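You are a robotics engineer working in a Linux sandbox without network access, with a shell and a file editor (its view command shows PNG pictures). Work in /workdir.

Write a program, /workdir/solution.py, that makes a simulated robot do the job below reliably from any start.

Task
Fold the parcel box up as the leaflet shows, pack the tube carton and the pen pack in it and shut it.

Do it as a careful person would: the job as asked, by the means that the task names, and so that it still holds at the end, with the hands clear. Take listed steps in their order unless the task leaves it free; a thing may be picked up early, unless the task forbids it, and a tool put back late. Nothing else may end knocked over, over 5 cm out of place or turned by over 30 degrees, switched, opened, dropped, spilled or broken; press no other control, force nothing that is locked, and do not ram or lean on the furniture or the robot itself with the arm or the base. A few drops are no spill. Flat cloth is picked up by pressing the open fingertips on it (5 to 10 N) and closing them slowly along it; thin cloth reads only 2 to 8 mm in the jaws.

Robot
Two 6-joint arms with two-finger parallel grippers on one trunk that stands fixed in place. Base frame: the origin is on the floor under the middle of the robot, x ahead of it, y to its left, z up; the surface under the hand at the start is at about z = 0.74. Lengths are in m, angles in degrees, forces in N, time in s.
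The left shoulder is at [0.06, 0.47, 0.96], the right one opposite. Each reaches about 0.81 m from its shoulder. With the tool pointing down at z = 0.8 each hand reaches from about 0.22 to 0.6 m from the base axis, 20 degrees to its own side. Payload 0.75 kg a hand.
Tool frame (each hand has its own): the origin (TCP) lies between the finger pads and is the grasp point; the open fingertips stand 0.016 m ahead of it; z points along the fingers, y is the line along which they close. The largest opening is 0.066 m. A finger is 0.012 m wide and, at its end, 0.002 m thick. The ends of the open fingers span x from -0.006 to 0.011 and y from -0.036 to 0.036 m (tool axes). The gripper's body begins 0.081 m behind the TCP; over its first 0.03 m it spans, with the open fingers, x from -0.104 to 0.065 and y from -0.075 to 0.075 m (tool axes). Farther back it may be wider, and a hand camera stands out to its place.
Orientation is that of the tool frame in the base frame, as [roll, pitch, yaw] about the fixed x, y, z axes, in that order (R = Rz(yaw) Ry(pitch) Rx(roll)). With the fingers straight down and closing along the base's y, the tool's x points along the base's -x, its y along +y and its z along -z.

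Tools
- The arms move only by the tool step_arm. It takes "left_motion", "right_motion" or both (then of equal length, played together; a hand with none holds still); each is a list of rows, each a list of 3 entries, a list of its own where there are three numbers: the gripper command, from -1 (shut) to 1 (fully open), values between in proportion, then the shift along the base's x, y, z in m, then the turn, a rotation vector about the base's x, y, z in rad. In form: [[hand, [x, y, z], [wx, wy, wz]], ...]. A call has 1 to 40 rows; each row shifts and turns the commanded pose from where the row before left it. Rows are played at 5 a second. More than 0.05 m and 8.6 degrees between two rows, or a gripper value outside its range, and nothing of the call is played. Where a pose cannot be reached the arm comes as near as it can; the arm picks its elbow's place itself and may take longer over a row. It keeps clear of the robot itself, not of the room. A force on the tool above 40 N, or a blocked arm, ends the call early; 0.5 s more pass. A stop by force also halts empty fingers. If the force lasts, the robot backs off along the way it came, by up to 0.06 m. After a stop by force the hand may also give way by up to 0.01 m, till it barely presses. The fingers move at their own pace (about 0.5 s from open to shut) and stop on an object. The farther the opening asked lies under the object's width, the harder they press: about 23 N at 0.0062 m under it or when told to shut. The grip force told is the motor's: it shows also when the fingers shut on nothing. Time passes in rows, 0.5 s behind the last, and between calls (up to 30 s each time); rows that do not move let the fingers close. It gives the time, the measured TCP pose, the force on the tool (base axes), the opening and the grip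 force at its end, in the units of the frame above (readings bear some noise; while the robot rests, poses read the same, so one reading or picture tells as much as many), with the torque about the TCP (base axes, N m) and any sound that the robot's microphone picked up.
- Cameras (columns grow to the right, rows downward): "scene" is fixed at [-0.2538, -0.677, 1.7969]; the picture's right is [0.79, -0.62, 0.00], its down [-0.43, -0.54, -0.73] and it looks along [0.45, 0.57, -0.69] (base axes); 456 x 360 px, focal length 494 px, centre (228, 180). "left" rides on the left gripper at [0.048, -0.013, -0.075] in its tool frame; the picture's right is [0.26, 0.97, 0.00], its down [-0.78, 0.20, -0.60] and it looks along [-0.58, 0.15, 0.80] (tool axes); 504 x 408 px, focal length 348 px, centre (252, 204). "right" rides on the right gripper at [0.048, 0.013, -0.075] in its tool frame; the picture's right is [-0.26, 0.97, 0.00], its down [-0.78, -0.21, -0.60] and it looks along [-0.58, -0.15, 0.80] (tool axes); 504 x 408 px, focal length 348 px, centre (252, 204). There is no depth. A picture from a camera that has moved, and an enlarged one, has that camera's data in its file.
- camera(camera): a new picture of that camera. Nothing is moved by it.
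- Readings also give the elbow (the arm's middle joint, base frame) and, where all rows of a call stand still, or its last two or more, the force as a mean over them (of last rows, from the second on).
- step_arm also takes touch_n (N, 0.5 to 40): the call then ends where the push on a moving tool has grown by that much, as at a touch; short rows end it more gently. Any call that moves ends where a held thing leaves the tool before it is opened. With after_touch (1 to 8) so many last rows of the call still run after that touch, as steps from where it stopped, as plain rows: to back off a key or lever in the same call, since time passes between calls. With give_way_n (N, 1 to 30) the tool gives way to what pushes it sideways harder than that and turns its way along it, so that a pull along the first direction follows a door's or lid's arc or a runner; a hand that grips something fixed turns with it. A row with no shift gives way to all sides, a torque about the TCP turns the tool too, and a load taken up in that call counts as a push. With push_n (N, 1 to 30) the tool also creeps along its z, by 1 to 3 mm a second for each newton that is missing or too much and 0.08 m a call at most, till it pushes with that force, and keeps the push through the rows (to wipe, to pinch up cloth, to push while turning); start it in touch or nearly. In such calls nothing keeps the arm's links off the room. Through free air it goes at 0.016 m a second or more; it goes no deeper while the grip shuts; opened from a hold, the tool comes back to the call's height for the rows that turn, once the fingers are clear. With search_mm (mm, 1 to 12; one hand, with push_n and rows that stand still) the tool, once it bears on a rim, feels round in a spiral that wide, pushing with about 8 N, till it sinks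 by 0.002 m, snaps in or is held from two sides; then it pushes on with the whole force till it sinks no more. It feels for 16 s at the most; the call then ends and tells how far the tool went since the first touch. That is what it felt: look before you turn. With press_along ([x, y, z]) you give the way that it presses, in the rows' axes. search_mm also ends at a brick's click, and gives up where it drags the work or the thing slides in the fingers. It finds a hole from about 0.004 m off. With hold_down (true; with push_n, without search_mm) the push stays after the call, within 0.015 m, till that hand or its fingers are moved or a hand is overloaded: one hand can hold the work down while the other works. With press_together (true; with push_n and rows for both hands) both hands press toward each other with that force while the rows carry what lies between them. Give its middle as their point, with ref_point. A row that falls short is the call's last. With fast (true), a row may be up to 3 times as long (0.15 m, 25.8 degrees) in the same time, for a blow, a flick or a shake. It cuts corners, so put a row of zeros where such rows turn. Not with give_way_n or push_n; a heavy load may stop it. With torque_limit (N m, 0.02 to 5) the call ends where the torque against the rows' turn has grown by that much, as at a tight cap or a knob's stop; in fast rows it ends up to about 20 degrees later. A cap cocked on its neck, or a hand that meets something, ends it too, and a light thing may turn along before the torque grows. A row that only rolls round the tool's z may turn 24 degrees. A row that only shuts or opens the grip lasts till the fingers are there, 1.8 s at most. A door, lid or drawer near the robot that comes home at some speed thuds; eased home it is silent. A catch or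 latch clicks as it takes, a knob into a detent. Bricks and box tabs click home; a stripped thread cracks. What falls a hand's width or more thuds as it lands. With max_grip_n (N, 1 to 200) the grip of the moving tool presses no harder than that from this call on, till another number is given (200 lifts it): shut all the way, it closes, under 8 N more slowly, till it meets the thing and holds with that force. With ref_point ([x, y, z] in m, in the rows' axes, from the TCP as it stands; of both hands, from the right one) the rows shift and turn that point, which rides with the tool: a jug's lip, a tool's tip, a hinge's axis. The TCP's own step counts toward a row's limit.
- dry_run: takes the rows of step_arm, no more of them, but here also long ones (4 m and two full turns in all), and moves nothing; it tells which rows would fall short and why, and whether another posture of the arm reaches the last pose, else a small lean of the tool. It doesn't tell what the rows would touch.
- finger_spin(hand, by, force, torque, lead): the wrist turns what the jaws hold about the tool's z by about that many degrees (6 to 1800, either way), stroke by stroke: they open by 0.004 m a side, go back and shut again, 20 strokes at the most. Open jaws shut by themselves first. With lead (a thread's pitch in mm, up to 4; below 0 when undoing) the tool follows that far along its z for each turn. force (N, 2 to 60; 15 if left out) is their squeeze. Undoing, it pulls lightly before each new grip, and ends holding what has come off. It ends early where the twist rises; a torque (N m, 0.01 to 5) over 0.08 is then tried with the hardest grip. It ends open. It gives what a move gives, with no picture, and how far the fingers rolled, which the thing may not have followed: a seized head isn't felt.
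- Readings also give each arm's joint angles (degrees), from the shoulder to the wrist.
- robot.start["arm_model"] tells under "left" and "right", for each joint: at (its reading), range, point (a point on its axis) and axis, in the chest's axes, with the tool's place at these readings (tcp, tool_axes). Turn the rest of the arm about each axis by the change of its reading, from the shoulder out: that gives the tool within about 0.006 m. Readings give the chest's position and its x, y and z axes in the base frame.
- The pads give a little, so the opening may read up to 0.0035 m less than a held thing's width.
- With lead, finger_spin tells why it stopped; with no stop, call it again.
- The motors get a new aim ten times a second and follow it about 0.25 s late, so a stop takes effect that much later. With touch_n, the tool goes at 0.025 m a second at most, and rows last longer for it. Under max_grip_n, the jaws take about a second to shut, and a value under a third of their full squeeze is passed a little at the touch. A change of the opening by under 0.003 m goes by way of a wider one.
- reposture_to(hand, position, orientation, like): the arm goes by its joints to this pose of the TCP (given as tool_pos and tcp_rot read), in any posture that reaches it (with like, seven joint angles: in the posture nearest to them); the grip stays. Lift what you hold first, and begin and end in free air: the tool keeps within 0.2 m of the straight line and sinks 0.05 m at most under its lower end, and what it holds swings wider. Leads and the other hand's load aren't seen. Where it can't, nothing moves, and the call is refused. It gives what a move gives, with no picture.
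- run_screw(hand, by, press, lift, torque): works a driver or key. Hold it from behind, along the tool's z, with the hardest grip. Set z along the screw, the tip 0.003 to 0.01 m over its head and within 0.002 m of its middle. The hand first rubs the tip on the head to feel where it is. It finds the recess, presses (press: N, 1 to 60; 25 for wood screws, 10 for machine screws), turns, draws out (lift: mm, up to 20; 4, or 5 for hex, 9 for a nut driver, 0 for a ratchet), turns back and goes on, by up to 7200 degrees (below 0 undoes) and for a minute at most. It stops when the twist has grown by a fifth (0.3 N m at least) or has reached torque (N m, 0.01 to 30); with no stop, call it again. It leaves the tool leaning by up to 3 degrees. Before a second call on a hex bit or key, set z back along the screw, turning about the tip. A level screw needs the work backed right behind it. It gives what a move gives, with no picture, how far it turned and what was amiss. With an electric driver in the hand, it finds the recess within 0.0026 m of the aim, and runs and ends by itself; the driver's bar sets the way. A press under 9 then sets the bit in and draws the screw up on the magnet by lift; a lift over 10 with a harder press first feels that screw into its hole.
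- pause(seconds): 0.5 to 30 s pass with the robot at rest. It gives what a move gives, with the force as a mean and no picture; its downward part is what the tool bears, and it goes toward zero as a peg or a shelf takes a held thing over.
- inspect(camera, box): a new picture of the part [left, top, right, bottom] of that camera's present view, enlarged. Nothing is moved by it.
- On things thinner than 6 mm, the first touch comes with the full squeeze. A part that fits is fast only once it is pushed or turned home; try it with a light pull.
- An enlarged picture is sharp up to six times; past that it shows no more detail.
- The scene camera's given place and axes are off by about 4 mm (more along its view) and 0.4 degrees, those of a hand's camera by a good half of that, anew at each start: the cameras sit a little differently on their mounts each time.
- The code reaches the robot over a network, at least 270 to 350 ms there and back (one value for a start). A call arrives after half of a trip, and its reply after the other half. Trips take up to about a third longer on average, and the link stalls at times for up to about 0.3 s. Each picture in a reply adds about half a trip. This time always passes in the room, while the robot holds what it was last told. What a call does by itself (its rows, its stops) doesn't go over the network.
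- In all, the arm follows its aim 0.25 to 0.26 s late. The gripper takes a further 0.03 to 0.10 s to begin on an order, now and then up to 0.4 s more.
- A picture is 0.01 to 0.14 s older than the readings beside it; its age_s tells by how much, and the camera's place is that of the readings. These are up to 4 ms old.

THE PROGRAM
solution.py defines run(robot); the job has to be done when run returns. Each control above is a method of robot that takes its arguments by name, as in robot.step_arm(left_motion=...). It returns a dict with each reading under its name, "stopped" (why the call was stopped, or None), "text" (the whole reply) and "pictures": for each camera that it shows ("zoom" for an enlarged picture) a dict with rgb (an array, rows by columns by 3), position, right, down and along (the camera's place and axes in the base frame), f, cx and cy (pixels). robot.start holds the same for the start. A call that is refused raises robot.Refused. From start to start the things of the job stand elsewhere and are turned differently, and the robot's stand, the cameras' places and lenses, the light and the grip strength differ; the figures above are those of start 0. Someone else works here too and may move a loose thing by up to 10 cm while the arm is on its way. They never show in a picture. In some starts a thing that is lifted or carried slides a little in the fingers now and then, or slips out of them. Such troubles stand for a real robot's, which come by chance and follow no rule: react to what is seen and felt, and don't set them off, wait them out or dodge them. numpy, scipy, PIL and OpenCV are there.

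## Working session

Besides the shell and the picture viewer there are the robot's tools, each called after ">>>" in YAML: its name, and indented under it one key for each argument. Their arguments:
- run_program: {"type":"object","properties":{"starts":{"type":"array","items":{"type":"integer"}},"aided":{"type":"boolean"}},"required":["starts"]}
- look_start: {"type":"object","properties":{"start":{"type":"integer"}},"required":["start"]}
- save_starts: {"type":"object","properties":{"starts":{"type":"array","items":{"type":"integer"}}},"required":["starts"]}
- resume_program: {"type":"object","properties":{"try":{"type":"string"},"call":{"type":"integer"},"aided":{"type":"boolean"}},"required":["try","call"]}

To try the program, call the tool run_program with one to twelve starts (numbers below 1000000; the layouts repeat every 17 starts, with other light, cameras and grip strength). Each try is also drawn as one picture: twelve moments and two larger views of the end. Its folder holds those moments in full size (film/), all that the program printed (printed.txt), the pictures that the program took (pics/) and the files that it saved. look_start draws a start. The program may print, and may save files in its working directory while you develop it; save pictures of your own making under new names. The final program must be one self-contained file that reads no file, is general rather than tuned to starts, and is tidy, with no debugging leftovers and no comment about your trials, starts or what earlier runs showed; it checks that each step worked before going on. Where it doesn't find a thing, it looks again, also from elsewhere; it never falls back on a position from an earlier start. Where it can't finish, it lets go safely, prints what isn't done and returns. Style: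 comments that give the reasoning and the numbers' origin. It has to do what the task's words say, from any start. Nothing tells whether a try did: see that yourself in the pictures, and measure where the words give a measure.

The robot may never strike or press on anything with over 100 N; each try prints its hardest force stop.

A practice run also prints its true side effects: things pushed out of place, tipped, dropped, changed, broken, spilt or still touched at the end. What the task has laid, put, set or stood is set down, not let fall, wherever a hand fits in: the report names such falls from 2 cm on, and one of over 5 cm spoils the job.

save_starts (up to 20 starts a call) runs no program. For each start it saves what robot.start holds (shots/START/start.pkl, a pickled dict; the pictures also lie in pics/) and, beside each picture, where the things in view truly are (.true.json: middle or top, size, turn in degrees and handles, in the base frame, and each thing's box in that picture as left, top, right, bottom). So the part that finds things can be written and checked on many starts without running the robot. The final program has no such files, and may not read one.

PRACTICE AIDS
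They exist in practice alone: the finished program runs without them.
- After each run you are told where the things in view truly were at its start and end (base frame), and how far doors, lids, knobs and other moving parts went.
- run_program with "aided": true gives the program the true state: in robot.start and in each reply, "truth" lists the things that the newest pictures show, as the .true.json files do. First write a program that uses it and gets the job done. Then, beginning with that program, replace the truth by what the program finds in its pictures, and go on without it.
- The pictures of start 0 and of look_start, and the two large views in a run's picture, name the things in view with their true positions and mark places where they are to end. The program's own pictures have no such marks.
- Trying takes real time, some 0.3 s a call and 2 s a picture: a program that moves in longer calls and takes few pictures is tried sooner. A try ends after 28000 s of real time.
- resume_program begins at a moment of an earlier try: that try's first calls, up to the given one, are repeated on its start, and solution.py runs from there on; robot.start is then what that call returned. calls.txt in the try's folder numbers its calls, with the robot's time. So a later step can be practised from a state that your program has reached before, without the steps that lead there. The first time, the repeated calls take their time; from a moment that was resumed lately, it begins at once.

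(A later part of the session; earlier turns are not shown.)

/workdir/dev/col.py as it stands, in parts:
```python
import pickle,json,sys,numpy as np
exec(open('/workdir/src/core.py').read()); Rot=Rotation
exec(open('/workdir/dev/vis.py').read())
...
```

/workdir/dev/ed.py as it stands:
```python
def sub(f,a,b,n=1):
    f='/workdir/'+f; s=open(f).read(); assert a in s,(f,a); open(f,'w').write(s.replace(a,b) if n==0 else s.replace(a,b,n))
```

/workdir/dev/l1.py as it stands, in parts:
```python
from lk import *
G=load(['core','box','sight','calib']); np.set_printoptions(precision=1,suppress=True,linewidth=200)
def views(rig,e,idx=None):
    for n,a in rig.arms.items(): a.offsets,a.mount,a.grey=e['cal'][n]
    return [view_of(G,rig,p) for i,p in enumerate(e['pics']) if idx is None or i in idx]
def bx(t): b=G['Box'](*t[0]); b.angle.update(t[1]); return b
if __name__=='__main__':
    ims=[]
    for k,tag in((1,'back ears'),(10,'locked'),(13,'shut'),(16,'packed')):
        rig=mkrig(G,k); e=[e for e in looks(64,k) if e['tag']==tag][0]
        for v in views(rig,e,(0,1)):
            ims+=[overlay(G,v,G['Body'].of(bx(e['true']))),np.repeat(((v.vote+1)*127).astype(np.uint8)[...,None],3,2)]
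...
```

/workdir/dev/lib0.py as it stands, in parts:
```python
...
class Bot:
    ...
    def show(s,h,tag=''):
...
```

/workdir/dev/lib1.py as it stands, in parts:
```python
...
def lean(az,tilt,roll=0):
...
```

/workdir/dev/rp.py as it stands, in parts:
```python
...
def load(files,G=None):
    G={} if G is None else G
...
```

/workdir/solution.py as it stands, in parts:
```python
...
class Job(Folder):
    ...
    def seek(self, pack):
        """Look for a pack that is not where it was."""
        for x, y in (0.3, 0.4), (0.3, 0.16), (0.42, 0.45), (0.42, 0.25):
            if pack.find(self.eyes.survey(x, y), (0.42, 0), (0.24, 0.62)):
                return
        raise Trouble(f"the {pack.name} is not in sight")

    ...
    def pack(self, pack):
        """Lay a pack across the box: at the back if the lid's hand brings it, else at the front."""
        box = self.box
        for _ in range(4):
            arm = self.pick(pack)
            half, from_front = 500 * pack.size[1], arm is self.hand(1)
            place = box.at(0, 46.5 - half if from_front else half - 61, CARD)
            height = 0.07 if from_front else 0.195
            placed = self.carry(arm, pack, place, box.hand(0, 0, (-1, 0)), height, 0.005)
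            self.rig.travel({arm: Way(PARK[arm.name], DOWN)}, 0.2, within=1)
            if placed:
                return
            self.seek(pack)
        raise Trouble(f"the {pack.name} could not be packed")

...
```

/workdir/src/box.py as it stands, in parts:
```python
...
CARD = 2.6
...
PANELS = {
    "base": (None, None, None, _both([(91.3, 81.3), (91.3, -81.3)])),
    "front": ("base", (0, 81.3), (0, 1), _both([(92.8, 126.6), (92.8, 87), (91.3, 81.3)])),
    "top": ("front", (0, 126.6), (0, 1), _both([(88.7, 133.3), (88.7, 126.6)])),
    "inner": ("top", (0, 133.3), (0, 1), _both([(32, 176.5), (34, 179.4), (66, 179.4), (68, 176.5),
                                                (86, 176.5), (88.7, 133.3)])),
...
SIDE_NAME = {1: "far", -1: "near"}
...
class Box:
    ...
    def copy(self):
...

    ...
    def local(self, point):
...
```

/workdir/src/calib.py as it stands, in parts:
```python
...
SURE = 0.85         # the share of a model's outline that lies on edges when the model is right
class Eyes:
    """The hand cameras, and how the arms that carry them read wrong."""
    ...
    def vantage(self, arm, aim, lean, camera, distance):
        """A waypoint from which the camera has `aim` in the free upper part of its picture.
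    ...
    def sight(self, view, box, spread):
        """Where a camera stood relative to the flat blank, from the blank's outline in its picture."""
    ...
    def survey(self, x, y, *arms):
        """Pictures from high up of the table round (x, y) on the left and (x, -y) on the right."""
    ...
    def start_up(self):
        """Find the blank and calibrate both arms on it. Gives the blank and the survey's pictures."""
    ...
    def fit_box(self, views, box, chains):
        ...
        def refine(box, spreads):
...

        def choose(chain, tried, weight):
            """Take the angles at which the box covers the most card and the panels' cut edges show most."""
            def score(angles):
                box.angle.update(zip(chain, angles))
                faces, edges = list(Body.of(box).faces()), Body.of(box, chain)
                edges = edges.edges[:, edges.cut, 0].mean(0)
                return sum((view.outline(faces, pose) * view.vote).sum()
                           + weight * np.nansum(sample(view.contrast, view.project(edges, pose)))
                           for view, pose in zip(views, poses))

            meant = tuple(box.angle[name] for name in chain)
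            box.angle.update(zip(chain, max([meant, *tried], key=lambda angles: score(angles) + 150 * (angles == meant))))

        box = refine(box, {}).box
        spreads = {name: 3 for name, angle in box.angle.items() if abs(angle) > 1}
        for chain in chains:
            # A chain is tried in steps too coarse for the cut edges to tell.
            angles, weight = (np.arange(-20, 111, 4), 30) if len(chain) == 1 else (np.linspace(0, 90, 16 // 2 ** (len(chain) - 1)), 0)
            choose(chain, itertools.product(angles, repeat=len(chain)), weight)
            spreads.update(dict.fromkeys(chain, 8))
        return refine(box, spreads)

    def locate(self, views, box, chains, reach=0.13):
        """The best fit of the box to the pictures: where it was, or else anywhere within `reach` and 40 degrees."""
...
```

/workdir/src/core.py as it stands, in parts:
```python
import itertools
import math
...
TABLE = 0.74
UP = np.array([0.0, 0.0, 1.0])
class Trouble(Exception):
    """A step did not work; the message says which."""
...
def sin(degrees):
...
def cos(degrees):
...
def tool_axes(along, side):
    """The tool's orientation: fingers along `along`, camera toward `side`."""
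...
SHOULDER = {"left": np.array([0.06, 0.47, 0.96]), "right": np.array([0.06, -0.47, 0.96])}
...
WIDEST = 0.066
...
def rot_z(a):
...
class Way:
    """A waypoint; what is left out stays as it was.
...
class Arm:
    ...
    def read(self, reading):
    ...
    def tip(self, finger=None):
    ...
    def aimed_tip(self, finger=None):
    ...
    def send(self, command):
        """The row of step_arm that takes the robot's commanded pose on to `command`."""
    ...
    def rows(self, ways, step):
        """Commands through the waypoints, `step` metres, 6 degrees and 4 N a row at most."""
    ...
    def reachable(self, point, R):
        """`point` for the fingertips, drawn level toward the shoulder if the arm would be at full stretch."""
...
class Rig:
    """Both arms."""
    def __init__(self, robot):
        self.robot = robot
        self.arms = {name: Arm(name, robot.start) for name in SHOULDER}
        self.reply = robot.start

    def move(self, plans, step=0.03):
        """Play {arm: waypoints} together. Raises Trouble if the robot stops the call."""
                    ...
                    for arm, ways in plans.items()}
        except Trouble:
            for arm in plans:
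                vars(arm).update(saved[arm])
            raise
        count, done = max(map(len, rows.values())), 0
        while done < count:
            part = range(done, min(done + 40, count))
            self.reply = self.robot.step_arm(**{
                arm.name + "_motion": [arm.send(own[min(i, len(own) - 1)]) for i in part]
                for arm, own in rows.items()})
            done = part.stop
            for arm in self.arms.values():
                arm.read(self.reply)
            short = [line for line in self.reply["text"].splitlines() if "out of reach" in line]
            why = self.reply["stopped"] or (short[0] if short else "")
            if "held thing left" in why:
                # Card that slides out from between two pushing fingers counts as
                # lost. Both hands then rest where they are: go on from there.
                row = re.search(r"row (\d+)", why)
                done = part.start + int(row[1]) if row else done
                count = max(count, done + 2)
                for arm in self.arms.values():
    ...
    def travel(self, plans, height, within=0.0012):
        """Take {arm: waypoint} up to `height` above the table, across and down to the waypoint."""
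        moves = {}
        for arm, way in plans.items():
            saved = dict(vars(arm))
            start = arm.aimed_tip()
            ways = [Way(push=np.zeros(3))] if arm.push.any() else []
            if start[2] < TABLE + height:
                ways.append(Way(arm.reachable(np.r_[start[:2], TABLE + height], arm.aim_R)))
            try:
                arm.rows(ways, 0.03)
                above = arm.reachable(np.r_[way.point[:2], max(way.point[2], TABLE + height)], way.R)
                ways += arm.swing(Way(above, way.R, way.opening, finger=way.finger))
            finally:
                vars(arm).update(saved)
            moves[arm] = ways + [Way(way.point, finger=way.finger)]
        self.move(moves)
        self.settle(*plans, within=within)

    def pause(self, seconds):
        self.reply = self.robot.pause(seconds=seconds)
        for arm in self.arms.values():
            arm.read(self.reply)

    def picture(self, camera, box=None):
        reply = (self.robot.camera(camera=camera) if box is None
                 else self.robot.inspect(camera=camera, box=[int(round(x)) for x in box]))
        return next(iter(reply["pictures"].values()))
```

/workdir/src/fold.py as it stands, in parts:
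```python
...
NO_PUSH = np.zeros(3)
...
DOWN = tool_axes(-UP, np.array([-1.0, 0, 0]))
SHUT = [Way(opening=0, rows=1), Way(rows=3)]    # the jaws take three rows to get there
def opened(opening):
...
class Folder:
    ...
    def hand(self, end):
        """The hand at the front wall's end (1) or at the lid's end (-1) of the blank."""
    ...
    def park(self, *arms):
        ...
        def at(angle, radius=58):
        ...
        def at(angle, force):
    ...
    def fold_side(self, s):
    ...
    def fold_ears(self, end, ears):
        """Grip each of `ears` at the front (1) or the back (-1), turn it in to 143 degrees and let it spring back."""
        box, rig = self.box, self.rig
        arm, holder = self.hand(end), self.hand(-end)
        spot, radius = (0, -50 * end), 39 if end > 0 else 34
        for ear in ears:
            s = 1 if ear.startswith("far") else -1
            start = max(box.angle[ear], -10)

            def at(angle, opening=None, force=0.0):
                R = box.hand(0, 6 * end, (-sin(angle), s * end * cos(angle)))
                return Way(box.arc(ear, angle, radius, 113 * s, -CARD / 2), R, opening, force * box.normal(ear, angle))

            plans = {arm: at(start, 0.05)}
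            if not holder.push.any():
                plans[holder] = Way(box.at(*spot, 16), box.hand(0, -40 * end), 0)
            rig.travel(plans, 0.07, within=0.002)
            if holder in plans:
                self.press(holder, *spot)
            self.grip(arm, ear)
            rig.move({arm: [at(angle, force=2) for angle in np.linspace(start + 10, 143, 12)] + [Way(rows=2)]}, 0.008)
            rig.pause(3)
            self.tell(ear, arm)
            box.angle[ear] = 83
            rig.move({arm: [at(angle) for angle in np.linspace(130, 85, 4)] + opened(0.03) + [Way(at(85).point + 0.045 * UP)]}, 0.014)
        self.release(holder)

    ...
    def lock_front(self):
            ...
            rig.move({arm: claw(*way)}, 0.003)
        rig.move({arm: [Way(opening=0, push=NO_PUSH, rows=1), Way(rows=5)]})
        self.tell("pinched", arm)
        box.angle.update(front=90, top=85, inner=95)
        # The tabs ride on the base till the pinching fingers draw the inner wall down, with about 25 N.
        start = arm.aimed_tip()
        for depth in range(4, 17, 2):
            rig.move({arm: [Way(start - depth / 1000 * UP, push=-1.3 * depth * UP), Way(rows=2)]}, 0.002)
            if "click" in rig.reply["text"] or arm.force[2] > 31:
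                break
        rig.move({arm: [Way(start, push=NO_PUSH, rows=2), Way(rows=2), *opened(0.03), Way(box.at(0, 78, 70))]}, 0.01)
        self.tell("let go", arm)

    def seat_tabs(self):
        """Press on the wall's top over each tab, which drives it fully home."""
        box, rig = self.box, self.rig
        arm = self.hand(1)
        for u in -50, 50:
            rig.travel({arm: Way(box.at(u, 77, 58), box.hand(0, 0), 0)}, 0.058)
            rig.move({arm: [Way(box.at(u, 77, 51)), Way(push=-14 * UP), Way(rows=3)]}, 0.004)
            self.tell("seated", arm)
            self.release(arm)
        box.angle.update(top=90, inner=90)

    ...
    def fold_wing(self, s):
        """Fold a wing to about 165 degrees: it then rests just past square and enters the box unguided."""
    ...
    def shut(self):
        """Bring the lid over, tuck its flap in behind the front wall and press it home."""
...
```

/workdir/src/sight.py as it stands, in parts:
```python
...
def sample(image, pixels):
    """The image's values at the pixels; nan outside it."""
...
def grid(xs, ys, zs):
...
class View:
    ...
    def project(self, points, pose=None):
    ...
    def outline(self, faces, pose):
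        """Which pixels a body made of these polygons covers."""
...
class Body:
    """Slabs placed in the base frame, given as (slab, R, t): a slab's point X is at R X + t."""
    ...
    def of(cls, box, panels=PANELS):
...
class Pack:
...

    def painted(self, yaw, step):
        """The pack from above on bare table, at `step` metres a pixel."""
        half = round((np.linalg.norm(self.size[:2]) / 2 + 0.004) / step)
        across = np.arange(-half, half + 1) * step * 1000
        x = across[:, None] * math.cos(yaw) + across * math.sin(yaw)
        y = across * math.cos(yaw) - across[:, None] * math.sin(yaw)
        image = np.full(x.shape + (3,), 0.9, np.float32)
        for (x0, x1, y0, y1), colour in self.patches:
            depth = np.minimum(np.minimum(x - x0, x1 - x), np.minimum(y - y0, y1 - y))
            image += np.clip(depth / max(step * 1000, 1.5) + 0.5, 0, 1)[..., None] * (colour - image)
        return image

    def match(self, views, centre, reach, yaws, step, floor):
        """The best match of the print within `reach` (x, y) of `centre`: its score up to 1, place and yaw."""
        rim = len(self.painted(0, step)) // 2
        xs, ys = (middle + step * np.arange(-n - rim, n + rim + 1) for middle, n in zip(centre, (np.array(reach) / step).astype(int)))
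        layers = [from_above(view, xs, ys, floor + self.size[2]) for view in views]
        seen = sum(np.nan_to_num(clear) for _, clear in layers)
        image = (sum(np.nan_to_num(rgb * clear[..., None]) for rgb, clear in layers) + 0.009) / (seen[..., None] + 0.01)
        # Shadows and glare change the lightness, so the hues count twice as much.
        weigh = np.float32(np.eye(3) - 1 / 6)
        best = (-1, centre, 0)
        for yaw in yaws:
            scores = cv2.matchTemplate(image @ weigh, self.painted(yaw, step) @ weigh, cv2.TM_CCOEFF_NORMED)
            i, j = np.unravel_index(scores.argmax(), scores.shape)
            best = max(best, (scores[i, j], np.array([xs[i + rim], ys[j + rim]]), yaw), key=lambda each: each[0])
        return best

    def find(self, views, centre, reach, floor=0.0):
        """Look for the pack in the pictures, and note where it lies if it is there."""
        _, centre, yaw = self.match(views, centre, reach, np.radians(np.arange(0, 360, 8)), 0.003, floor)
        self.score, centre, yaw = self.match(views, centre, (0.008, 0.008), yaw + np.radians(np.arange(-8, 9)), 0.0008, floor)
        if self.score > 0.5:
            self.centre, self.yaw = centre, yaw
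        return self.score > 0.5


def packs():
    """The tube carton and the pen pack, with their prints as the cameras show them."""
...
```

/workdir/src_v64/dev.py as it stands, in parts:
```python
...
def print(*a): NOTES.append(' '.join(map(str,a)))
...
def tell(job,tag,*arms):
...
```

```bash
cd /workdir; python3 - <<'E'
import sys; sys.path.insert(0,'dev')
from ed import sub
f='src/calib.py'
sub(f,'''        def choose(chain, tried, weight):
            """Take the angles at which the box covers the most card and the panels' cut edges show most."""
            def score(angles):
                box.angle.update(zip(chain, angles))
                faces, edges = list(Body.of(box).faces()), Body.of(box, chain)
                edges = edges.edges[:, edges.cut, 0].mean(0)
                return sum((view.outline(faces, pose) * view.vote).sum()
                           + weight * np.nansum(sample(view.contrast, view.project(edges, pose)))
                           for view, pose in zip(views, poses))

            meant = tuple(box.angle[name] for name in chain)
            box.angle.update(zip(chain, max([meant, *tried], key=lambda angles: score(angles) + 150 * (angles == meant))))

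        box = refine(box, {}).box
        spreads = {name: 3 for name, angle in box.angle.items() if abs(angle) > 1}
        for chain in chains:
            # A chain is tried in steps too coarse for the cut edges to tell.
            angles, weight = (np.arange(-20, 111, 4), 30) if len(chain) == 1 else (np.linspace(0, 90, 16 // 2 ** (len(chain) - 1)), 0)
            choose(chain, itertools.product(angles, repeat=len(chain)), weight)
            spreads.update(dict.fromkeys(chain, 8))
        return refine(box, spreads)
''','''        def score(box, panels):
            """How much card the box covers, and how well the cut edges of these panels show."""
            faces = list(Body.of(box).faces())
            total = sum((view.outline(faces, pose) * view.vote).sum() for view, pose in zip(views, poses))
            if panels:
                body = Body.of(box, panels)
                edges = body.edges[:, body.cut, 0].mean(0)
                total += 30 * sum(np.nansum(sample(view.contrast, view.project(edges, pose))) for view, pose in zip(views, poses))
            return total

        meant = refine(box, {}).box
        scanned, folded = meant.copy(), sum(chains, ())
        for chain in chains:
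            def tried(angles):
                scanned.angle.update(zip(chain, angles))
                # Several panels are tried in steps too coarse for the cut edges to tell.
                return score(scanned, chain if len(chain) == 1 else ())

            steps = np.arange(-20, 111, 4) if len(chain) == 1 else np.linspace(0, 90, {2: 10, 3: 4}[len(chain)])
            scanned.angle.update(zip(chain, max(itertools.product(steps, repeat=len(chain)), key=tried)))
        spreads = {name: 8 if name in folded else 3 for name, angle in box.angle.items() if abs(angle) > 1 or name in folded}
        fits = [refine(start, spreads) for start in ([meant, scanned] if chains else [meant])]
        return max(fits, key=lambda fit: score(fit.box, folded) + 150 * (fit is fits[0]))
''')
E
cd dev; time python3 l2.py "[1,13]" ok > /tmp/a.txt & cd /workdir/dev; python3 l2.py "[1,13]" bad > /tmp/b.txt; wait; cat /tmp/a.txt /tmp/b.txt
```

```text
start 1
near side   [89, -5, -5, -19] [86, -5, -5, -19] ±[0.8 1.7 1.7 1.1] 0.96 | [87, -5, -5, -19] ±[0.7 1.1 1.1 1. ] 0.95
far side    [82, -5, -5, -1] [82, -7, -7, 0] ±[1.  1.2 1.2 1.3] 0.93 | [82, -7, -7, 0] ±[0.7 0.8 0.8 1. ] 0.95
front ears  [83, 82] [85, 85] ±[7.8 6.5] 0.95 | [85, 85] ±[8.  4.2] 0.95
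back ears   [82, 81] [85, 85] ±[8.  7.8] 0.96 | [85, 85] ±[8.  7.8] 0.94
hook        [53] [48] ±[3.9] 0.97 | [48] ±[3.9] 0.97
locked      [89, 80, 99] [89, 90, 90] ±[1.1 7.9 8. ] 0.98 | [90, 90, 90] ±[0.9 7.9 8. ] 0.95
back bent   [8] [8] ±[0.2] 0.96 | [8] ±[0.2] 0.96
near wing   [18] [0] ±[5.9] 0.89 | [-4] ±[6.] 0.92
far wing    [102] [99] ±[1.3] 0.98 | [100] ±[0.9] 0.97
flap        [64] [70] ±[6.5] 0.93 | [63] ±[1.2] 0.95
back up     [38, 8] [40, 6] ±[1.9 2.4] 0.89 | [37, 10] ±[1.1 1.4] 0.93
shut        [51, 45, 65] [55, 43, 70] ±[1.3 1.2 1.9] 0.90 | [54, 43, 69] ±[1.1 1.1 1.7] 0.91
start 13
near side   [87, -5, -5, -13] [85, -4, -4, -14] ±[0.8 1.7 1.7 1.3] 0.99 | [85, -4, -4, -12] ±[0.8 1.1 1.1 1.4] 0.99
far side    [82, -8, -8, -1] [81, -9, -9, -1] ±[0.8 1.1 1.1 1.2] 0.99 | [81, -9, -9, -1] ±[0.6 0.8 0.8 1. ] 0.98
front ears  [83, 83] [85, 86] ±[8.  6.4] 0.96 | [85, 87] ±[8.  4.1] 0.97
back ears   [82, 82] [85, 85] ±[8.  7.8] 0.97 | [85, 86] ±[8.  7.7] 0.96
hook        [53] [49] ±[3.5] 0.97 | [49] ±[3.5] 0.97
locked      [89, 80, 99] [89, 90, 90] ±[1.1 7.9 8. ] 0.98 | [90, 90, 90] ±[0.9 7.9 8. ] 0.97
back bent   [8] [8] ±[0.2] 0.98 | [8] ±[0.2] 0.99
near wing   [11] [0] ±[5.1] 0.93 | [0] ±[5.] 0.95
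far wing    [102] [99] ±[1.2] 0.99 | [100] ±[0.9] 0.99
flap        [66] [70] ±[6.5] 0.99 | [65] ±[0.9] 0.98
back up     [38, 8] [41, 4] ±[1.6 2. ] 0.90 | [38, 8] ±[1.1 1.4] 0.95
shut        [51, 45, 67] [51, 45, 67] ±[0.7 0.7 1.2] 0.98 | [51, 45, 67] ±[0.7 0.7 1.1] 0.98
start 1
near side   [89, -5, -5, -19] [86, -5, -5, -19] ±[0.8 1.7 1.7 1.1] 0.96 | [87, -5, -5, -19] ±[0.7 1.  1.  1. ] 0.96
far side    [82, -5, -5, -1] [80, -7, -7, 1] ±[1.  1.2 1.2 1.3] 0.93 | [82, -6, -6, 0] ±[0.7 0.8 0.8 1. ] 0.94
front ears  [83, 82] [80, 81] ±[7.8 6.6] 0.95 | [80, 85] ±[7.9 4.2] 0.95
back ears   [82, 81] [84, 84] ±[8.  7.8] 0.96 | [84, 84] ±[8.  7.8] 0.94
hook        [53] [47] ±[3.9] 0.96 | [47] ±[3.9] 0.96
locked      [89, 80, 99] [89, 90, 0] ±[1.1 8.  8. ] 0.96 | [90, 90, 0] ±[0.9 7.9 8. ] 0.95
back bent   [8] [8] ±[0.2] 0.96 | [8] ±[0.2] 0.96
near wing   [18] [35] ±[6.2] 0.89 | [37] ±[6.9] 0.90
far wing    [102] [100] ±[1.2] 0.99 | [100] ±[0.9] 0.96
flap        [64] [22] ±[5.6] 0.92 | [63] ±[1.1] 0.92
back up     [38, 8] [36, 11] ±[1.5 2. ] 0.90 | [35, 12] ±[1.4 1.8] 0.93
shut        [51, 45, 65] [58, 22, 24] ±[2.1 3.2 3.8] 0.53 | [60, 20, 26] ±[1.7 2.5 2.9] 0.54
start 13
near side   [87, -5, -5, -13] [85, -5, -5, -14] ±[0.8 1.6 1.6 1.3] 0.99 | [85, 3, 3, -12] ±[0.8 1.  1.  1.4] 0.98
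far side    [82, -8, -8, -1] [81, -9, -9, -1] ±[0.8 1.1 1.1 1.2] 0.98 | [81, -10, -10, -1] ±[0.6 0.8 0.8 1. ] 0.98
front ears  [83, 83] [84, 85] ±[8.  6.5] 0.96 | [80, 86] ±[7.6 4.1] 0.97
back ears   [82, 82] [80, 84] ±[8.  7.8] 0.96 | [80, 85] ±[8.  7.8] 0.96
hook        [53] [48] ±[3.5] 0.97 | [48] ±[3.5] 0.97
locked      [89, 80, 99] [89, 60, 2] ±[1.  4.4 5.8] 0.97 | [90, 57, 30] ±[0.9 4.6 8. ] 0.97
back bent   [8] [8] ±[0.2] 0.98 | [8] ±[0.2] 0.99
near wing   [11] [0] ±[5.2] 0.93 | [0] ±[5.] 0.95
far wing    [102] [100] ±[1.2] 0.99 | [100] ±[0.9] 0.99
flap        [66] [22] ±[5.6] 0.93 | [65] ±[0.9] 0.98
back up     [38, 8] [25, 25] ±[2.8 3.6] 0.74 | [28, 20] ±[2.4 3.1] 0.83
shut        [51, 45, 67] [34, 67, 37] ±[1.9 2.8 4.5] 0.67 | [34, 67, 36] ±[1.8 2.7 4.5] 0.68
real	0m43.245s
user	0m41.312s
sys	0m0.751s
```

```bash
cd /workdir; for k in 1 4 10 13 15 16; do echo "--- $k"; grep -h "SOUND\|STOPPED\|pinched\|let go\|locked\|carry\|pick" runs/064_start$k/notes.txt | cut -c1-220; done; python3 - <<'E'
import pickle
L=pickle.load(open('/workdir/runs/064_start1/log.pkl','rb'))
for e in L:
    if 'click' in e.get('text',''): print(e['text'],'\n',e['read'].keys()); print([t for t in e['truth'] if 'wall' in t['name'] or t['name']=='parcel box'])
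E
```

```text
--- 1
pick tube carton 0.92 [0.8 0. ]
carry tube carton 0.0528 est position: [0.0001, -0.0, 0.9601]
pick pen pack 0.77 [1.4 0.8]
carry pen pack 0.0383 est position: [0.0001, -0.0, 0.9601]
105 let go NS=25 NFE=51 @0.404,0.042,85 l [-79.7  83.2  73.1] F[ 0.2 -0.6 -2.2] w45.0
155 let go FS=21 FFE=49 NS=88 NFE=-5 NBE=-19 @0.362,0.038,89 l [81.7 84.5 71.8] F[ 2.9 -2.3 -1.4] w45.3
270 let go FW=18 WT=53 FS=82 FFE=82 FBE=81 NS=86 NFE=83 NBE=82 @0.357,0.040,-269 l [  2.1 142.5  87.5] F[-0.6 -0.3 -2.4] w31.9
STOPPED 283 stopped in row 2 (left hand): the held thing left the tool; the commanded pose is now the 
289 pinched FW=90 WT=72 IW=108 FS=88 FFE=90 FBE=81 NS=88 NFE=90 NBE=82 @0.357,0.036,-270 l [ 3.  78.3 18.5] F[ 2.9 -3.8  2.5] w8.7
SOUND 292  1.0, 0.0], [-0.0005, 0.0, 1.0]] heard: click, click
293 let go FW=89 WT=80 IW=99 FS=89 FFE=90 FBE=81 NS=89 NFE=90 NBE=82 @0.357,0.039,-270 l [ 3.  77.4 67. ] F[ 0.9 -0.4 -1.8] w30.0
== 303 t=762 locked FW=89 WT=80 IW=99 FS=89 FFE=90 FBE=81 NS=89 NFE=90 NBE=82 @0.359,0.038,90 drift [-1.1 -0.5 -1. ] fit [-0.7 -0.1  0. ] 539 0.98
pick pen pack 0.87 [ 5.2 -1.6]
pick pen pack 0.86 [0.8 0. ]
carry pen pack 0.0377 st position: [-0.0001, 0.0003, 0.96]
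pick tube carton 0.82 [3.8 0. ]
pick tube carton 0.79 [ 0.  -0.8]
carry tube carton 0.0531 st position: [-0.0001, 0.0003, 0.96]
--- 4
pick pen pack 0.61 [-0.6  0. ]
carry pen pack 0.038  position: [0.0001, -0.0001, 0.9601]
--- 10
pick pen pack 0.61 [0.6 0. ]
pick pen pack 0.69 [2.2 2.2]
carry pen pack 0.0384 chest position: [-0.0001, 0.0, 0.96]
109 let go NS=24 NFE=50 @0.405,0.043,84 l [-86.   83.   71.9] F[ 0.8 -0.5 -1.1] w44.9
158 let go FS=21 FFE=49 NS=88 NFE=-5 NBE=-16 @0.366,0.040,90 l [80.7 84.  70.6] F[ 2.3 -2.7 -1.5] w44.6
264 let go FW=19 WT=52 FS=81 FFE=82 FBE=82 NS=86 NFE=83 NBE=82 @0.358,0.045,-269 l [ -3.1 141.1  83.5] F[ 0.1 -1.  -2. ] w31.6
STOPPED 278 stopped in row 1 (left hand): the held thing left the tool; the commanded pose is now the 
STOPPED 279 stopped in row 2 (left hand): the held thing left the tool; the commanded pose is now the 
284 pinched FW=90 WT=70 IW=110 FS=88 FFE=90 FBE=82 NS=90 NFE=90 NBE=82 @0.360,0.042,90 l [ 0.1 76.4 21.3] F[ 2.1 -2.8  2.6] w9.1
288 let go FW=90 WT=76 IW=102 FS=88 FFE=90 FBE=82 NS=90 NFE=90 NBE=82 @0.359,0.044,90 l [-0.2 74.6 67.7] F[-0.4  0.6 -1.8] w29.8
== 298 t=754 locked FW=90 WT=76 IW=102 FS=88 FFE=90 FBE=82 NS=90 NFE=90 NBE=82 @0.356,0.043,90 drift [ 0.8  0.4 -0.9] fit [-0.5 -1.6 -0.3] 598 1.0
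--- 13
pick tube carton 0.83 [-1.6 -0.8]
carry tube carton 0.0529 st position: [0.0001, -0.0001, 0.96]
pick pen pack 0.78 [0.  0.8]
carry pen pack 0.0381 st position: [0.0001, -0.0001, 0.96]
107 let go NS=23 NFE=50 @0.402,0.044,84 l [-77.8  82.2  70.3] F[ 0.6 -0.8 -1.8] w44.7
154 let go FS=21 FFE=50 NS=87 NFE=-5 NBE=-13 @0.360,0.043,89 l [86.6 83.  72.1] F[ 2.2 -2.5 -1.1] w45.2
262 let go FW=20 WT=53 FS=82 FFE=83 FBE=82 NS=86 NFE=83 NBE=82 @0.355,0.047,-269 l [  2.5 135.9  86.1] F[ 1.1 -0.5 -1.9] w31.9
STOPPED 277 stopped in row 2 (left hand): the held thing left the tool; the commanded pose is now the 
282 pinched FW=90 WT=72 IW=108 FS=88 FFE=90 FBE=82 NS=88 NFE=90 NBE=81 @0.355,0.043,-270 l [ 7.1 76.4 18.3] F[ 0.8 -2.2  1. ] w9.0
SOUND 285  1.0, 0.0], [-0.0006, 0.0, 1.0]] heard: click, click
286 let go FW=89 WT=80 IW=99 FS=89 FFE=90 FBE=82 NS=89 NFE=90 NBE=81 @0.355,0.045,-270 l [ 6.7 76.6 65.4] F[ 0.6  0.6 -1.4] w29.9
== 296 t=727 locked FW=89 WT=80 IW=99 FS=89 FFE=90 FBE=82 NS=89 NFE=90 NBE=81 @0.358,0.042,90 drift [-0.2 -0.4 -0.6] fit [-0.3 -0.4 -0.3] 550 0.99
pick pen pack 0.86 [ 4.4 -2.2]
carry pen pack 0.038 t position: [0.0002, 0.0001, 0.9599]
pick tube carton 0.92 [-0.8  0. ]
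pick tube carton 0.84 [0. 0.]
carry tube carton 0.053 t position: [0.0002, 0.0001, 0.9599]
--- 15
pick tube carton 0.76 [-0.8  0.8]
carry tube carton 0.0528 chest position: [-0.0, 0.0001, 0.96]
pick pen pack 0.77 [1.6 1.4]
carry pen pack 0.0383 chest position: [-0.0, 0.0001, 0.96]
--- 16
pick tube carton 0.85 [-0.8  0. ]
carry tube carton 0.0531 chest position: [-0.0001, 0.0, 0.96]
98 let go NS=24 NFE=51 @0.411,-0.046,-95 r [-81.9  80.8  72.1] F[-0.1 -0.1 -2.2] w45.0
173 let go FS=21 FFE=50 NS=88 NFE=-5 NBE=-17 @0.365,-0.038,-97 r [83.7 82.9 73. ] F[ 1.5 -3.1 -2.2] w45.4
283 let go FW=18 WT=54 FS=83 FFE=82 FBE=82 NS=87 NFE=83 NBE=83 @0.360,-0.041,-100 r [  2.8 140.8  86. ] F[ 0.2 -1.5 -2.3] w31.9
300 pinched FW=90 WT=71 IW=109 FS=88 FFE=90 FBE=82 NS=90 NFE=90 NBE=82 @0.359,-0.038,-99 r [ 2.8 77.8 17.9] F[ 1.2 -2.5  2.2] w9.0
SOUND 302 0.0001], [-0.0003, 0.0001, 1.0]] heard: click, click
303 let go FW=90 WT=79 IW=100 FS=89 FFE=90 FBE=82 NS=90 NFE=90 NBE=82 @0.359,-0.041,-98 r [ 0.5 79.  65.1] F[ 0.1  0.3 -1.9] w30.1
== 313 t=766 locked FW=90 WT=79 IW=100 FS=89 FFE=90 FBE=82 NS=90 NFE=90 NBE=82 @0.360,-0.040,-98 drift [-0.6 -0.9  1.1] fit [-1.1 -0.2  0. ] 589 1.0
pick tube carton 0.92 [2.2 0.8]
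carry tube carton 0.0529 chest position: [-0.0001, 0.0, 0.96]
pick pen pack 0.85 [1.4 0. ]
carry pen pack 0.0379 chest position: [-0.0001, 0.0, 0.96]
```

```bash
cd /workdir; cat > src/job.py <<'E'


# ---------------------------------------------------------------------------
# The job
# ---------------------------------------------------------------------------

GRASP = 0.005       # height of the fingertips above a pack's underside
ASIDE = 0.385       # the blank and the low leaning hands need the table up to this |y|
# From where the box is looked at: the hands' lean and the side of their cameras,
# then the (u, v) at which the front hand and the lid's hand look.
STATIONS = (((0, 15), (0, 1), (0, 80), (0, -160)), ((0, 25), (-1, 0), (-10, 60), (-10, -170)))


class Job(Folder):
    """The steps of the job, each checked by a look and tried again if need be."""

    def __init__(self, rig):
        super().__init__(rig)
        self.eyes, self.packs, self.views = Eyes(rig), packs(), []

    def let_go(self):
        """Stop pushing, loosen the jaws and draw both hands back the way their fingers point."""
        for arm in sorted(self.rig.arms.values(), key=lambda arm: np.linalg.norm(arm.push)):
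            opening = min(arm.width + 0.012, WIDEST) if arm.width > 0.001 else 0
            with contextlib.suppress(Trouble):
                self.rig.move({arm: [Way(arm.tip(), arm.R, push=NO_PUSH), *opened(opening)]}, 0.01)
                self.rig.move({arm: Way(arm.reachable(arm.tip() - 0.06 * arm.R[:, 2], arm.aim_R))}, 0.01)

    @contextlib.contextmanager
    def attempt(self):
        """A move that goes wrong ends with the hands clear; the look after it tells what is left to do."""
        try:
            yield
        except Trouble as trouble:
            self.tell(f"TROUBLE {trouble}", *self.rig.arms.values())
            self.let_go()

    def viewpoints(self):
        """New pictures of the box, from one pair of places after another."""
        for lean, camera, *aims in STATIONS:
            with self.attempt():
                self.rig.travel({arm: self.eyes.vantage(arm, self.box.at(*aim, 20), lean, camera, 0.35)
                                 for arm, aim in zip((self.hand(1), self.hand(-1)), aims)}, 0.2, within=1)
            yield self.eyes.views()
        yield self.eyes.survey(0.35, 0.16)

    def look(self, least=None, chains=None):
        """Find the box anew, and tell whether its panels have the `least` angles.

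        One pair of pictures will do if it leaves no doubt that they have.
        """
        least, views = least or {}, []
        for count, more in enumerate(self.viewpoints()):
            views = views[-2:] + more
            fit = self.eyes.locate(views, self.box, chains or [(name,) for name in least])
            done = all(fit.box.angle[name] - (0 if count else 2 * fit.doubts[name]) >= angle for name, angle in least.items())
            self.seen(fit, least)  # dev
            if fit.share >= SURE and (done or count):
                break
        if fit.share < 0.6:
            raise Trouble("the box is not in sight")
        self.box, self.views = fit.box, views
        return done

    def bring(self, x, y):
        """Move the box till it lies square to the robot at (x, y), with y mirrored as the work is."""
        goal = np.array([x, y * self.box.flip, math.pi / 2 * self.box.flip])
        for _ in range(3):
            if (np.abs(self.box.place - goal) < [0.008, 0.012, 0.08]).all():
                return
            with self.attempt():
                (self.slide if self.box.angle["front"] > 80 else self.drag)(goal)
            self.look()

    def fold(self, place, move, least, chains=None):
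        """Make a move with the box at `place`, till a look shows the `least` angles."""
        for _ in range(3):
            self.bring(*place)
            with self.attempt():
                move()
            if self.look(least, chains):
                return
        raise Trouble(", ".join(f"the {name} is at {self.box.angle[name]:.0f} degrees" for name in least))

    # The packs.

    def seek(self, pack):
        """Look all over the table for a pack that is not where it was."""
        for x, y in (0.3, 0.4), (0.3, 0.16), (0.42, 0.45), (0.42, 0.25):
            if pack.find(self.eyes.survey(x, y), (0.42, 0), (0.24, 0.62)):
                self.park()
                return
        raise Trouble(f"the {pack.name} is not in sight")

    def over(self, arm, pack, height, back=0.0):
        """The jaws across a pack, with the camera on the shoulder's side, where the wrist can turn it."""
        along = np.array([math.cos(pack.yaw), math.sin(pack.yaw), 0])
        along *= np.sign(along[:2] @ (SHOULDER[arm.name][:2] - pack.centre))
        return Way(np.r_[pack.centre, TABLE + height] + back * along, tool_axes(-UP, along), WIDEST)

    def headroom(self, arm):
        """How high a hand has to carry a pack to the box: the lid's hand passes over the lid."""
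        panels = ["front"] if arm is self.hand(1) else PANELS
        return Body.of(self.box, panels).edges[..., 2].max() - TABLE + 0.028

    def spot(self, pack):
        """Look at a pack from close by, till it lies where it is expected. Gives the arm that is over it."""
        for _ in range(4):
            arm = self.hand(1 if self.box.local(np.r_[pack.centre, TABLE])[1] > -15 else -1)
            centre, yaw = pack.centre, pack.yaw
            self.rig.travel({arm: self.over(arm, pack, 0.085, 0.03)}, max(self.headroom(arm), 0.085), within=0.004)
            found = pack.find(self.eyes.views(arm), centre, (0.04, 0.04))
            self.spotted(pack, centre)  # dev
            if not found:
                self.seek(pack)
            elif np.linalg.norm(pack.centre - centre) < 0.02 and abs(math.sin(pack.yaw - yaw)) < sin(15):
                return arm
        raise Trouble(f"the {pack.name} does not lie still")

    def lower(self, arm, z):
        """Lower the fingertips to the height z, or till they or their load rest on something. Gives what is left."""
        start = arm.aimed_tip()
        for height in np.linspace(start[2], z, math.ceil(abs(start[2] - z) / 0.009) + 1)[1:]:
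            self.rig.move({arm: Way(np.r_[start[:2], height], rows=2)})
            if arm.tip()[2] - height > 0.004:
                break
        return arm.tip()[2] - z

    def pick(self, pack):
        """Grip a pack across its width. Gives the arm."""
        arm = self.spot(pack)
        way = self.over(arm, pack, 0.032)
        if (np.abs(self.box.local(way.point)[:2]) < 85).all():
            way.opening = pack.size[1] + 0.009      # there is little room in the box
        self.rig.travel({arm: way}, 0.032)
        if self.lower(arm, TABLE + GRASP) < 0.008:
            self.rig.move({arm: [*SHUT, Way(rows=1)]})
            self.tell(f"picked {pack.name}", arm)
            if abs(arm.width - pack.size[1]) < 0.005:
                return arm
        raise Trouble(f"the {pack.name} is not in the jaws")

    def carry(self, arm, pack, point, R, height):
        """Set the held pack down at `point`; if something is in the way, back where it was."""
        rig, home = self.rig, Way(arm.aimed_tip() + 0.015 * UP, arm.aim_R)
        try:
            rig.travel({arm: Way(np.r_[point[:2], TABLE + min(height, 0.062)], R)}, height, within=0.002)
            # A pack that has slipped out leaves the jaws shut. One may come to lie on the other, but not on a wall.
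            blocked = arm.width > pack.size[1] - 0.006 and self.lower(arm, point[2] + GRASP) > 0.024
        except Trouble:
            blocked = True
        self.tell(f"carried {pack.name} {blocked}", arm)
        if blocked:
            rig.travel({arm: home}, height, within=0.003)
            self.lower(arm, TABLE + GRASP)
        rig.move({arm: [Way(arm.tip()), *opened(min(pack.size[1] + 0.006, WIDEST)), Way(rows=1), Way(arm.tip() + 0.06 * UP)]}, 0.012)
        pack.centre, pack.yaw = arm.tip()[:2], math.atan2(arm.R[1, 0], arm.R[0, 0])

    def set_aside(self, pack):
        """Lay a pack out of the way of the folding and clear of the blank, unless it is."""
        for _ in range(5):
            if np.abs(pack.corners()[:, 1]).min() > ASIDE - 0.005:
                return
            side = np.sign(pack.centre[1] - self.box.at(0, -70, 0)[1])
            y = max((side * Body.of(self.box).edges[..., 1]).max() + 0.01, ASIDE + 0.005) + pack.size[1] / 2
            with self.attempt():
                self.carry(self.pick(pack), pack, np.array([0.39, side * y, TABLE]), DOWN, 0.02)
            self.spot(pack)
        raise Trouble(f"the {pack.name} lies in the way")

    def pack(self, pack, place):
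        """Lay a pack across the box: at the back if the lid's hand brings it, else at the front."""
        half = 500 * pack.size[1]
        for _ in range(4):
            self.bring(*place)
            with self.attempt():
                self.park()
                arm = self.pick(pack)
                v = 46.5 - half if arm is self.hand(1) else half - 61
                self.carry(arm, pack, self.box.at(0, v, CARD), self.box.hand(0, 0), self.headroom(arm))
            self.look()
            if pack.find(self.views, self.box.place[:2], (0.09, 0.09), in_box=True):
                # The wings and the flap come down along the walls and need 10 mm there.
                u, v, _ = self.box.local(pack.corners()).T
                self.tell(f"in box {pack.score:.2f} {u} {v}")
                if np.abs(u).max() < 79 and -74 < v.min() and v.max() < 64:
                    return
        raise Trouble(f"the {pack.name} does not lie in the box")

    # The steps, in their order.

    def prepare(self):
        self.box, views = self.eyes.start_up()
        for pack in self.packs:
            if not pack.find(views, (0.42, 0), (0.24, 0.62)):
                self.seek(pack)
        self.park()
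        for pack in self.packs:
            self.set_aside(pack)
        self.look()

    def place(self, x, y, on_table):
        """A place for the box, moved out if need be so that its middle is `on_table` from the table's edge."""
        return max(x, self.eyes.edge + on_table), y

    def raise_side(self, s):
        # Work on the near side needs room from the robot's platform; work on the far side has to be in reach.
        place = self.place(0.405, 0.03, 0.13) if s < 0 else self.place(0.36, 0.03, 0.07)
        side, front_ear, back_ear = (f"{SIDE_NAME[s]} {part}" for part in ("side", "front ear", "back ear"))
        self.fold(place, lambda: self.fold_side(s), {side: 77}, [(side, front_ear), (front_ear,), (back_ear,)])

    def turn_ears(self, end):
        ears = [f"{side} {'front' if end > 0 else 'back'} ear" for side in ("near", "far")]
        self.fold(self.place(0.36, 0.03, 0.07), lambda: self.fold_ears(end, [ear for ear in ears if self.box.angle[ear] < 58]),
                  dict.fromkeys(ears, 58))

    def roll_front(self):
        place, clicks = self.place(0.36, 0.03, 0.07), self.rig.clicks
        self.fold(place, self.curl_front, {"top": 38})
        # A wall that is not locked springs back to about 50 degrees.
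        self.fold(place, self.lock_front, {"front": 83}, [("front", "top", "inner")])
        # Each tab clicks as it goes home. The last few tenths of a millimetre need more force.
        for force in 14, 22, 28:
            with self.attempt():
                self.seat_tabs(force)
            if self.rig.clicks >= clicks + 2:
                break

    def fold_lid(self):
        # Moved toward the front hand, the box leaves the lid's hand room to lean.
        near, far = self.place(0.405, 0.16, 0.1), self.place(0.36, 0.16, 0.07)
        self.fold(near, self.bend_back, {"back": 4})
        self.fold(near, lambda: self.fold_wing(-1), {"near wing": 84})
        self.fold(far, lambda: self.fold_wing(1), {"far wing": 84})
        self.fold(far, self.fold_flap, {"flap": 57})
        self.fold(self.middle(), self.raise_back, {"back": 28}, [("back", "lid")])

    def middle(self):
        """Where both hands reach into the box."""
        return self.place(0.39, 0.04, 0.11)

    def pack_both(self):
        for pack in sorted(self.packs, key=lambda pack: pack.centre[1] * self.box.flip):
            self.pack(pack, self.middle())

    def close(self):
        # A lid that is not held by its flap springs back to about 50 degrees.
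        self.fold(self.middle(), self.shut, {"back": 80, "lid": 84}, [("back", "lid"), ("flap",)])

    def steps(self):
        return [("finding the things", self.prepare),
                ("raising the near side", lambda: self.raise_side(-1)),
                ("raising the far side", lambda: self.raise_side(1)),
                ("turning in the front ears", lambda: self.turn_ears(1)),
                ("turning in the back ears", lambda: self.turn_ears(-1)),
                ("locking the front wall", self.roll_front),
                ("folding the back wall, the wings and the flap", self.fold_lid),
                ("packing", self.pack_both),
                ("shutting the lid", self.close)]


def run(robot):
    job = Job(Rig(robot))
    steps = job.steps()
    try:
        while steps:
            steps[0][1]()
            del steps[0]
    except (Trouble, robot.Refused) as trouble:
        print(f"Stopped: {trouble}. Not done: {'; '.join(name for name, _ in steps)}.")
        job.let_go()
    with job.attempt():
        job.park()
E
python3 - <<'E'
import sys; sys.path.insert(0,'dev')
from ed import sub
sub('src/core.py','import itertools','import contextlib\nimport itertools')
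sub('src/core.py','''        self.reply = robot.start

''','''        self.reply, self.clicks = robot.start, 0

    def note(self, reply):
        self.reply = reply
        self.clicks += reply["text"].partition("heard:")[2].count("click")
        for arm in self.arms.values():
            arm.read(reply)

''')
sub('src/core.py','''            self.reply = self.robot.step_arm(**{
                arm.name + "_motion": [arm.send(own[min(i, len(own) - 1)]) for i in part]
                for arm, own in rows.items()})
            done = part.stop
            for arm in self.arms.values():
                arm.read(self.reply)
''','''            self.note(self.robot.step_arm(**{
                arm.name + "_motion": [arm.send(own[min(i, len(own) - 1)]) for i in part]
                for arm, own in rows.items()}))
            done = part.stop
''')
sub('src/core.py','''        self.reply = self.robot.pause(seconds=seconds)
        for arm in self.arms.values():
            arm.read(self.reply)

    def picture(self, camera, box=None):
        reply = (self.robot.camera(camera=camera) if box is None
                 else self.robot.inspect(camera=camera, box=[int(round(x)) for x in box]))
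        return next(iter(reply["pictures"].values()))
''','''        self.note(self.robot.pause(seconds=seconds))

    def picture(self, camera):
        return self.robot.camera(camera=camera)["pictures"][camera]
''')
f='src/fold.py'
sub(f,'start = max(box.angle[ear], -10)','start = box.angle[ear] if box.angle[ear] > 15 else -10')
sub(f,'''        start = arm.aimed_tip()
        for depth in range(4, 17, 2):''','''        start, clicks = arm.aimed_tip(), rig.clicks
        for depth in range(4, 17, 2):''')
sub(f,'if "click" in rig.reply["text"] or arm.force[2] > 31:','if rig.clicks > clicks or arm.force[2] > 31:')
sub(f,'def seat_tabs(self):','def seat_tabs(self, force):')
sub(f,'Way(push=-14 * UP), Way(rows=3)]}, 0.004)\n            self.tell("seated"','Way(push=-force * UP), Way(rows=3)]}, 0.004)\n            self.tell("seated"')
f='src/sight.py'
sub(f,'''    def painted(self, yaw, step):
        """The pack from above on bare table, at `step` metres a pixel."""''','''    def corners(self):
        return grid([-0.5, 0.5], [-0.5, 0.5], [0]) * self.size @ rot_z(self.yaw).T + np.r_[self.centre, TABLE]

    def painted(self, yaw, step, ground=TABLE_COLOUR):
        """The pack from above on a plain ground, at `step` metres a pixel."""''')
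sub(f,'image = np.full(x.shape + (3,), 0.9, np.float32)','image = np.full(x.shape + (3,), ground, np.float32)')
sub(f,'''    def match(self, views, centre, reach, yaws, step, floor):
        """The best match of the print within `reach` (x, y) of `centre`: its score up to 1, place and yaw."""
''','''    def match(self, views, centre, reach, yaws, step, in_box):
        """The best match of the print within `reach` (x, y) of `centre`: its score up to 1, place and yaw."""
        floor, ground = (CARD / 1000, CARD_COLOUR) if in_box else (0, TABLE_COLOUR)
''')
sub(f,'''for rgb, clear in layers) + 0.009) / (seen''','''for rgb, clear in layers) + 0.01 * ground) / (seen''')
sub(f,'self.painted(yaw, step) @ weigh','self.painted(yaw, step, ground) @ weigh')
sub(f,'def find(self, views, centre, reach, floor=0.0):','def find(self, views, centre, reach, in_box=False):')
sub(f,'0.003, floor)','0.003, in_box)')
sub(f,'0.0008, floor)','0.0008, in_box)')
sub(f,'''red 0

''','''red 0
TABLE_COLOUR, CARD_COLOUR = np.float32([0.9, 0.9, 0.9]), np.float32([1.05, 0.9, 0.68])

''')
f='src/calib.py'
sub(f,'''            def tried(angles):
                scanned.angle.update(zip(chain, angles))
                # Several panels are tried in steps too coarse for the cut edges to tell.
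                return score(scanned, chain if len(chain) == 1 else ())

            steps = np.arange(-20, 111, 4) if len(chain) == 1 else np.linspace(0, 90, {2: 10, 3: 4}[len(chain)])
            scanned.angle.update(zip(chain, max(itertools.product(steps, repeat=len(chain)), key=tried)))
''','''            def scan(steps, panels):
                def tried(angles):
                    scanned.angle.update(zip(chain, angles))
                    return score(scanned, panels)

                tried(max(itertools.product(*steps), key=tried))

            if len(chain) == 1:
                scan([np.arange(-20, 111, 4)], chain)
            else:
                # The first steps are too coarse for the cut edges to tell.
                coarse, fine = (15, np.arange(-16, 17, 4)) if len(chain) == 2 else (30, np.arange(-10, 11, 10))
                scan([np.arange(0, 91, coarse)] * len(chain), ())
                scan([scanned.angle[name] + fine for name in chain], chain)
''')
E
cd dev; grep -n "rig.picture\|box=" lk.py | head; time python3 l2.py "[13,16]" ok > /tmp/a.txt & cd /workdir/dev; python3 l2.py "[1,13,16]" bad > /tmp/b.txt; wait; grep -h "start\|side\|locked\|back up\|shut" /tmp/a.txt /tmp/b.txt
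```

```text
start 13
near side   [87, -5, -5, -13] [85, -5, -5, -14] ±[0.7 1.9 1.9 1.4] 1.00 | [85, -4, -4, -13] ±[0.7 1.3 1.3 1.4] 0.99
far side    [82, -8, -8, -1] [81, -9, -9, -1] ±[0.8 1.1 1.1 1.2] 0.99 | [81, -9, -9, -1] ±[0.6 0.8 0.8 1. ] 0.98
locked      [89, 80, 99] [89, 90, 90] ±[1.1 7.9 8. ] 0.98 | [90, 90, 90] ±[0.9 7.9 8. ] 0.97
back up     [38, 8] [41, 4] ±[1.6 2. ] 0.90 | [38, 8] ±[1.1 1.4] 0.95
shut        [51, 45, 67] [53, 44, 69] ±[1.2 1.1 1.8] 0.96 | [52, 45, 68] ±[0.8 0.8 1.3] 0.97
start 16
near side   [88, -5, -5, -17] [86, -5, -5, -16] ±[0.6 1.4 1.4 1. ] 0.99 | [86, -5, -5, -16] ±[0.5 1.2 1.2 1. ] 0.98
far side    [83, -8, -8, 0] [82, -9, -9, -1] ±[0.8 1.2 1.2 1.3] 0.99 | [83, -9, -9, -1] ±[0.6 1.1 1.1 1.1] 0.99
locked      [90, 79, 100] [90, 90, 90] ±[1.1 7.9 8. ] 0.99 | [90, 91, 90] ±[0.8 7.9 8. ] 0.98
back up     [39, 7] [38, 9] ±[1.4 1.9] 0.97 | [37, 9] ±[1.1 1.4] 0.97
start 1
near side   [89, -5, -5, -19] [86, -5, -5, -19] ±[0.8 1.7 1.7 1.1] 0.96 | [87, -5, -5, -19] ±[0.7 1.  1.  1. ] 0.96
far side    [82, -5, -5, -1] [80, -7, -7, 1] ±[1.  1.2 1.2 1.3] 0.93 | [82, -7, -7, 0] ±[0.7 0.8 0.8 1. ] 0.94
locked      [89, 80, 99] [89, 100, 0] ±[1.1 7.9 8. ] 0.96 | [89, 100, 0] ±[0.9 7.9 8. ] 0.95
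back up     [38, 8] [42, 4] ±[2.1 2.7] 0.89 | [37, 10] ±[1.2 1.5] 0.94
shut        [51, 45, 65] [30, 75, 20] ±[1.2 2.1 5. ] 0.66 | [30, 75, 19] ±[1.2 2.2 5.4] 0.68
start 13
near side   [87, -5, -5, -13] [85, -5, -5, -13] ±[0.7 1.9 1.9 1.4] 0.99 | [85, 96, 96, -14] ±[0.7 8.  8.  1.2] 0.98
far side    [82, -8, -8, -1] [81, -9, -9, -1] ±[0.8 1.1 1.1 1.2] 0.99 | [81, -10, -10, -1] ±[0.6 0.8 0.8 1. ] 0.98
locked      [89, 80, 99] [99, 49, -11] ±[4.7 6.8 7.1] 0.91 | [91, 70, 40] ±[0.8 7.9 8. ] 0.97
back up     [38, 8] [41, 4] ±[1.6 2.1] 0.91 | [38, 8] ±[1.1 1.5] 0.96
shut        [51, 45, 67] [29, 76, 19] ±[1.2 2.2 5.5] 0.66 | [28, 77, 14] ±[0.9 1.7 4.7] 0.66
start 16
near side   [88, -5, -5, -17] [86, -5, -5, -16] ±[0.6 1.4 1.4 1. ] 0.99 | [86, -5, -5, -16] ±[0.5 1.2 1.2 1. ] 0.99
far side    [83, -8, -8, 0] [82, -9, -9, -1] ±[0.9 1.3 1.3 1.3] 0.99 | [82, -9, -9, -2] ±[0.6 1.  1.  1.1] 0.99
locked      [90, 79, 100] [90, 70, 40] ±[1.1 8.  8. ] 0.99 | [90, 70, 40] ±[0.9 8.  8. ] 0.98
back up     [39, 7] [38, 8] ±[1.4 1.9] 0.97 | [37, 9] ±[1.1 1.4] 0.97
real	0m42.467s
user	0m41.182s
sys	0m0.618s
```

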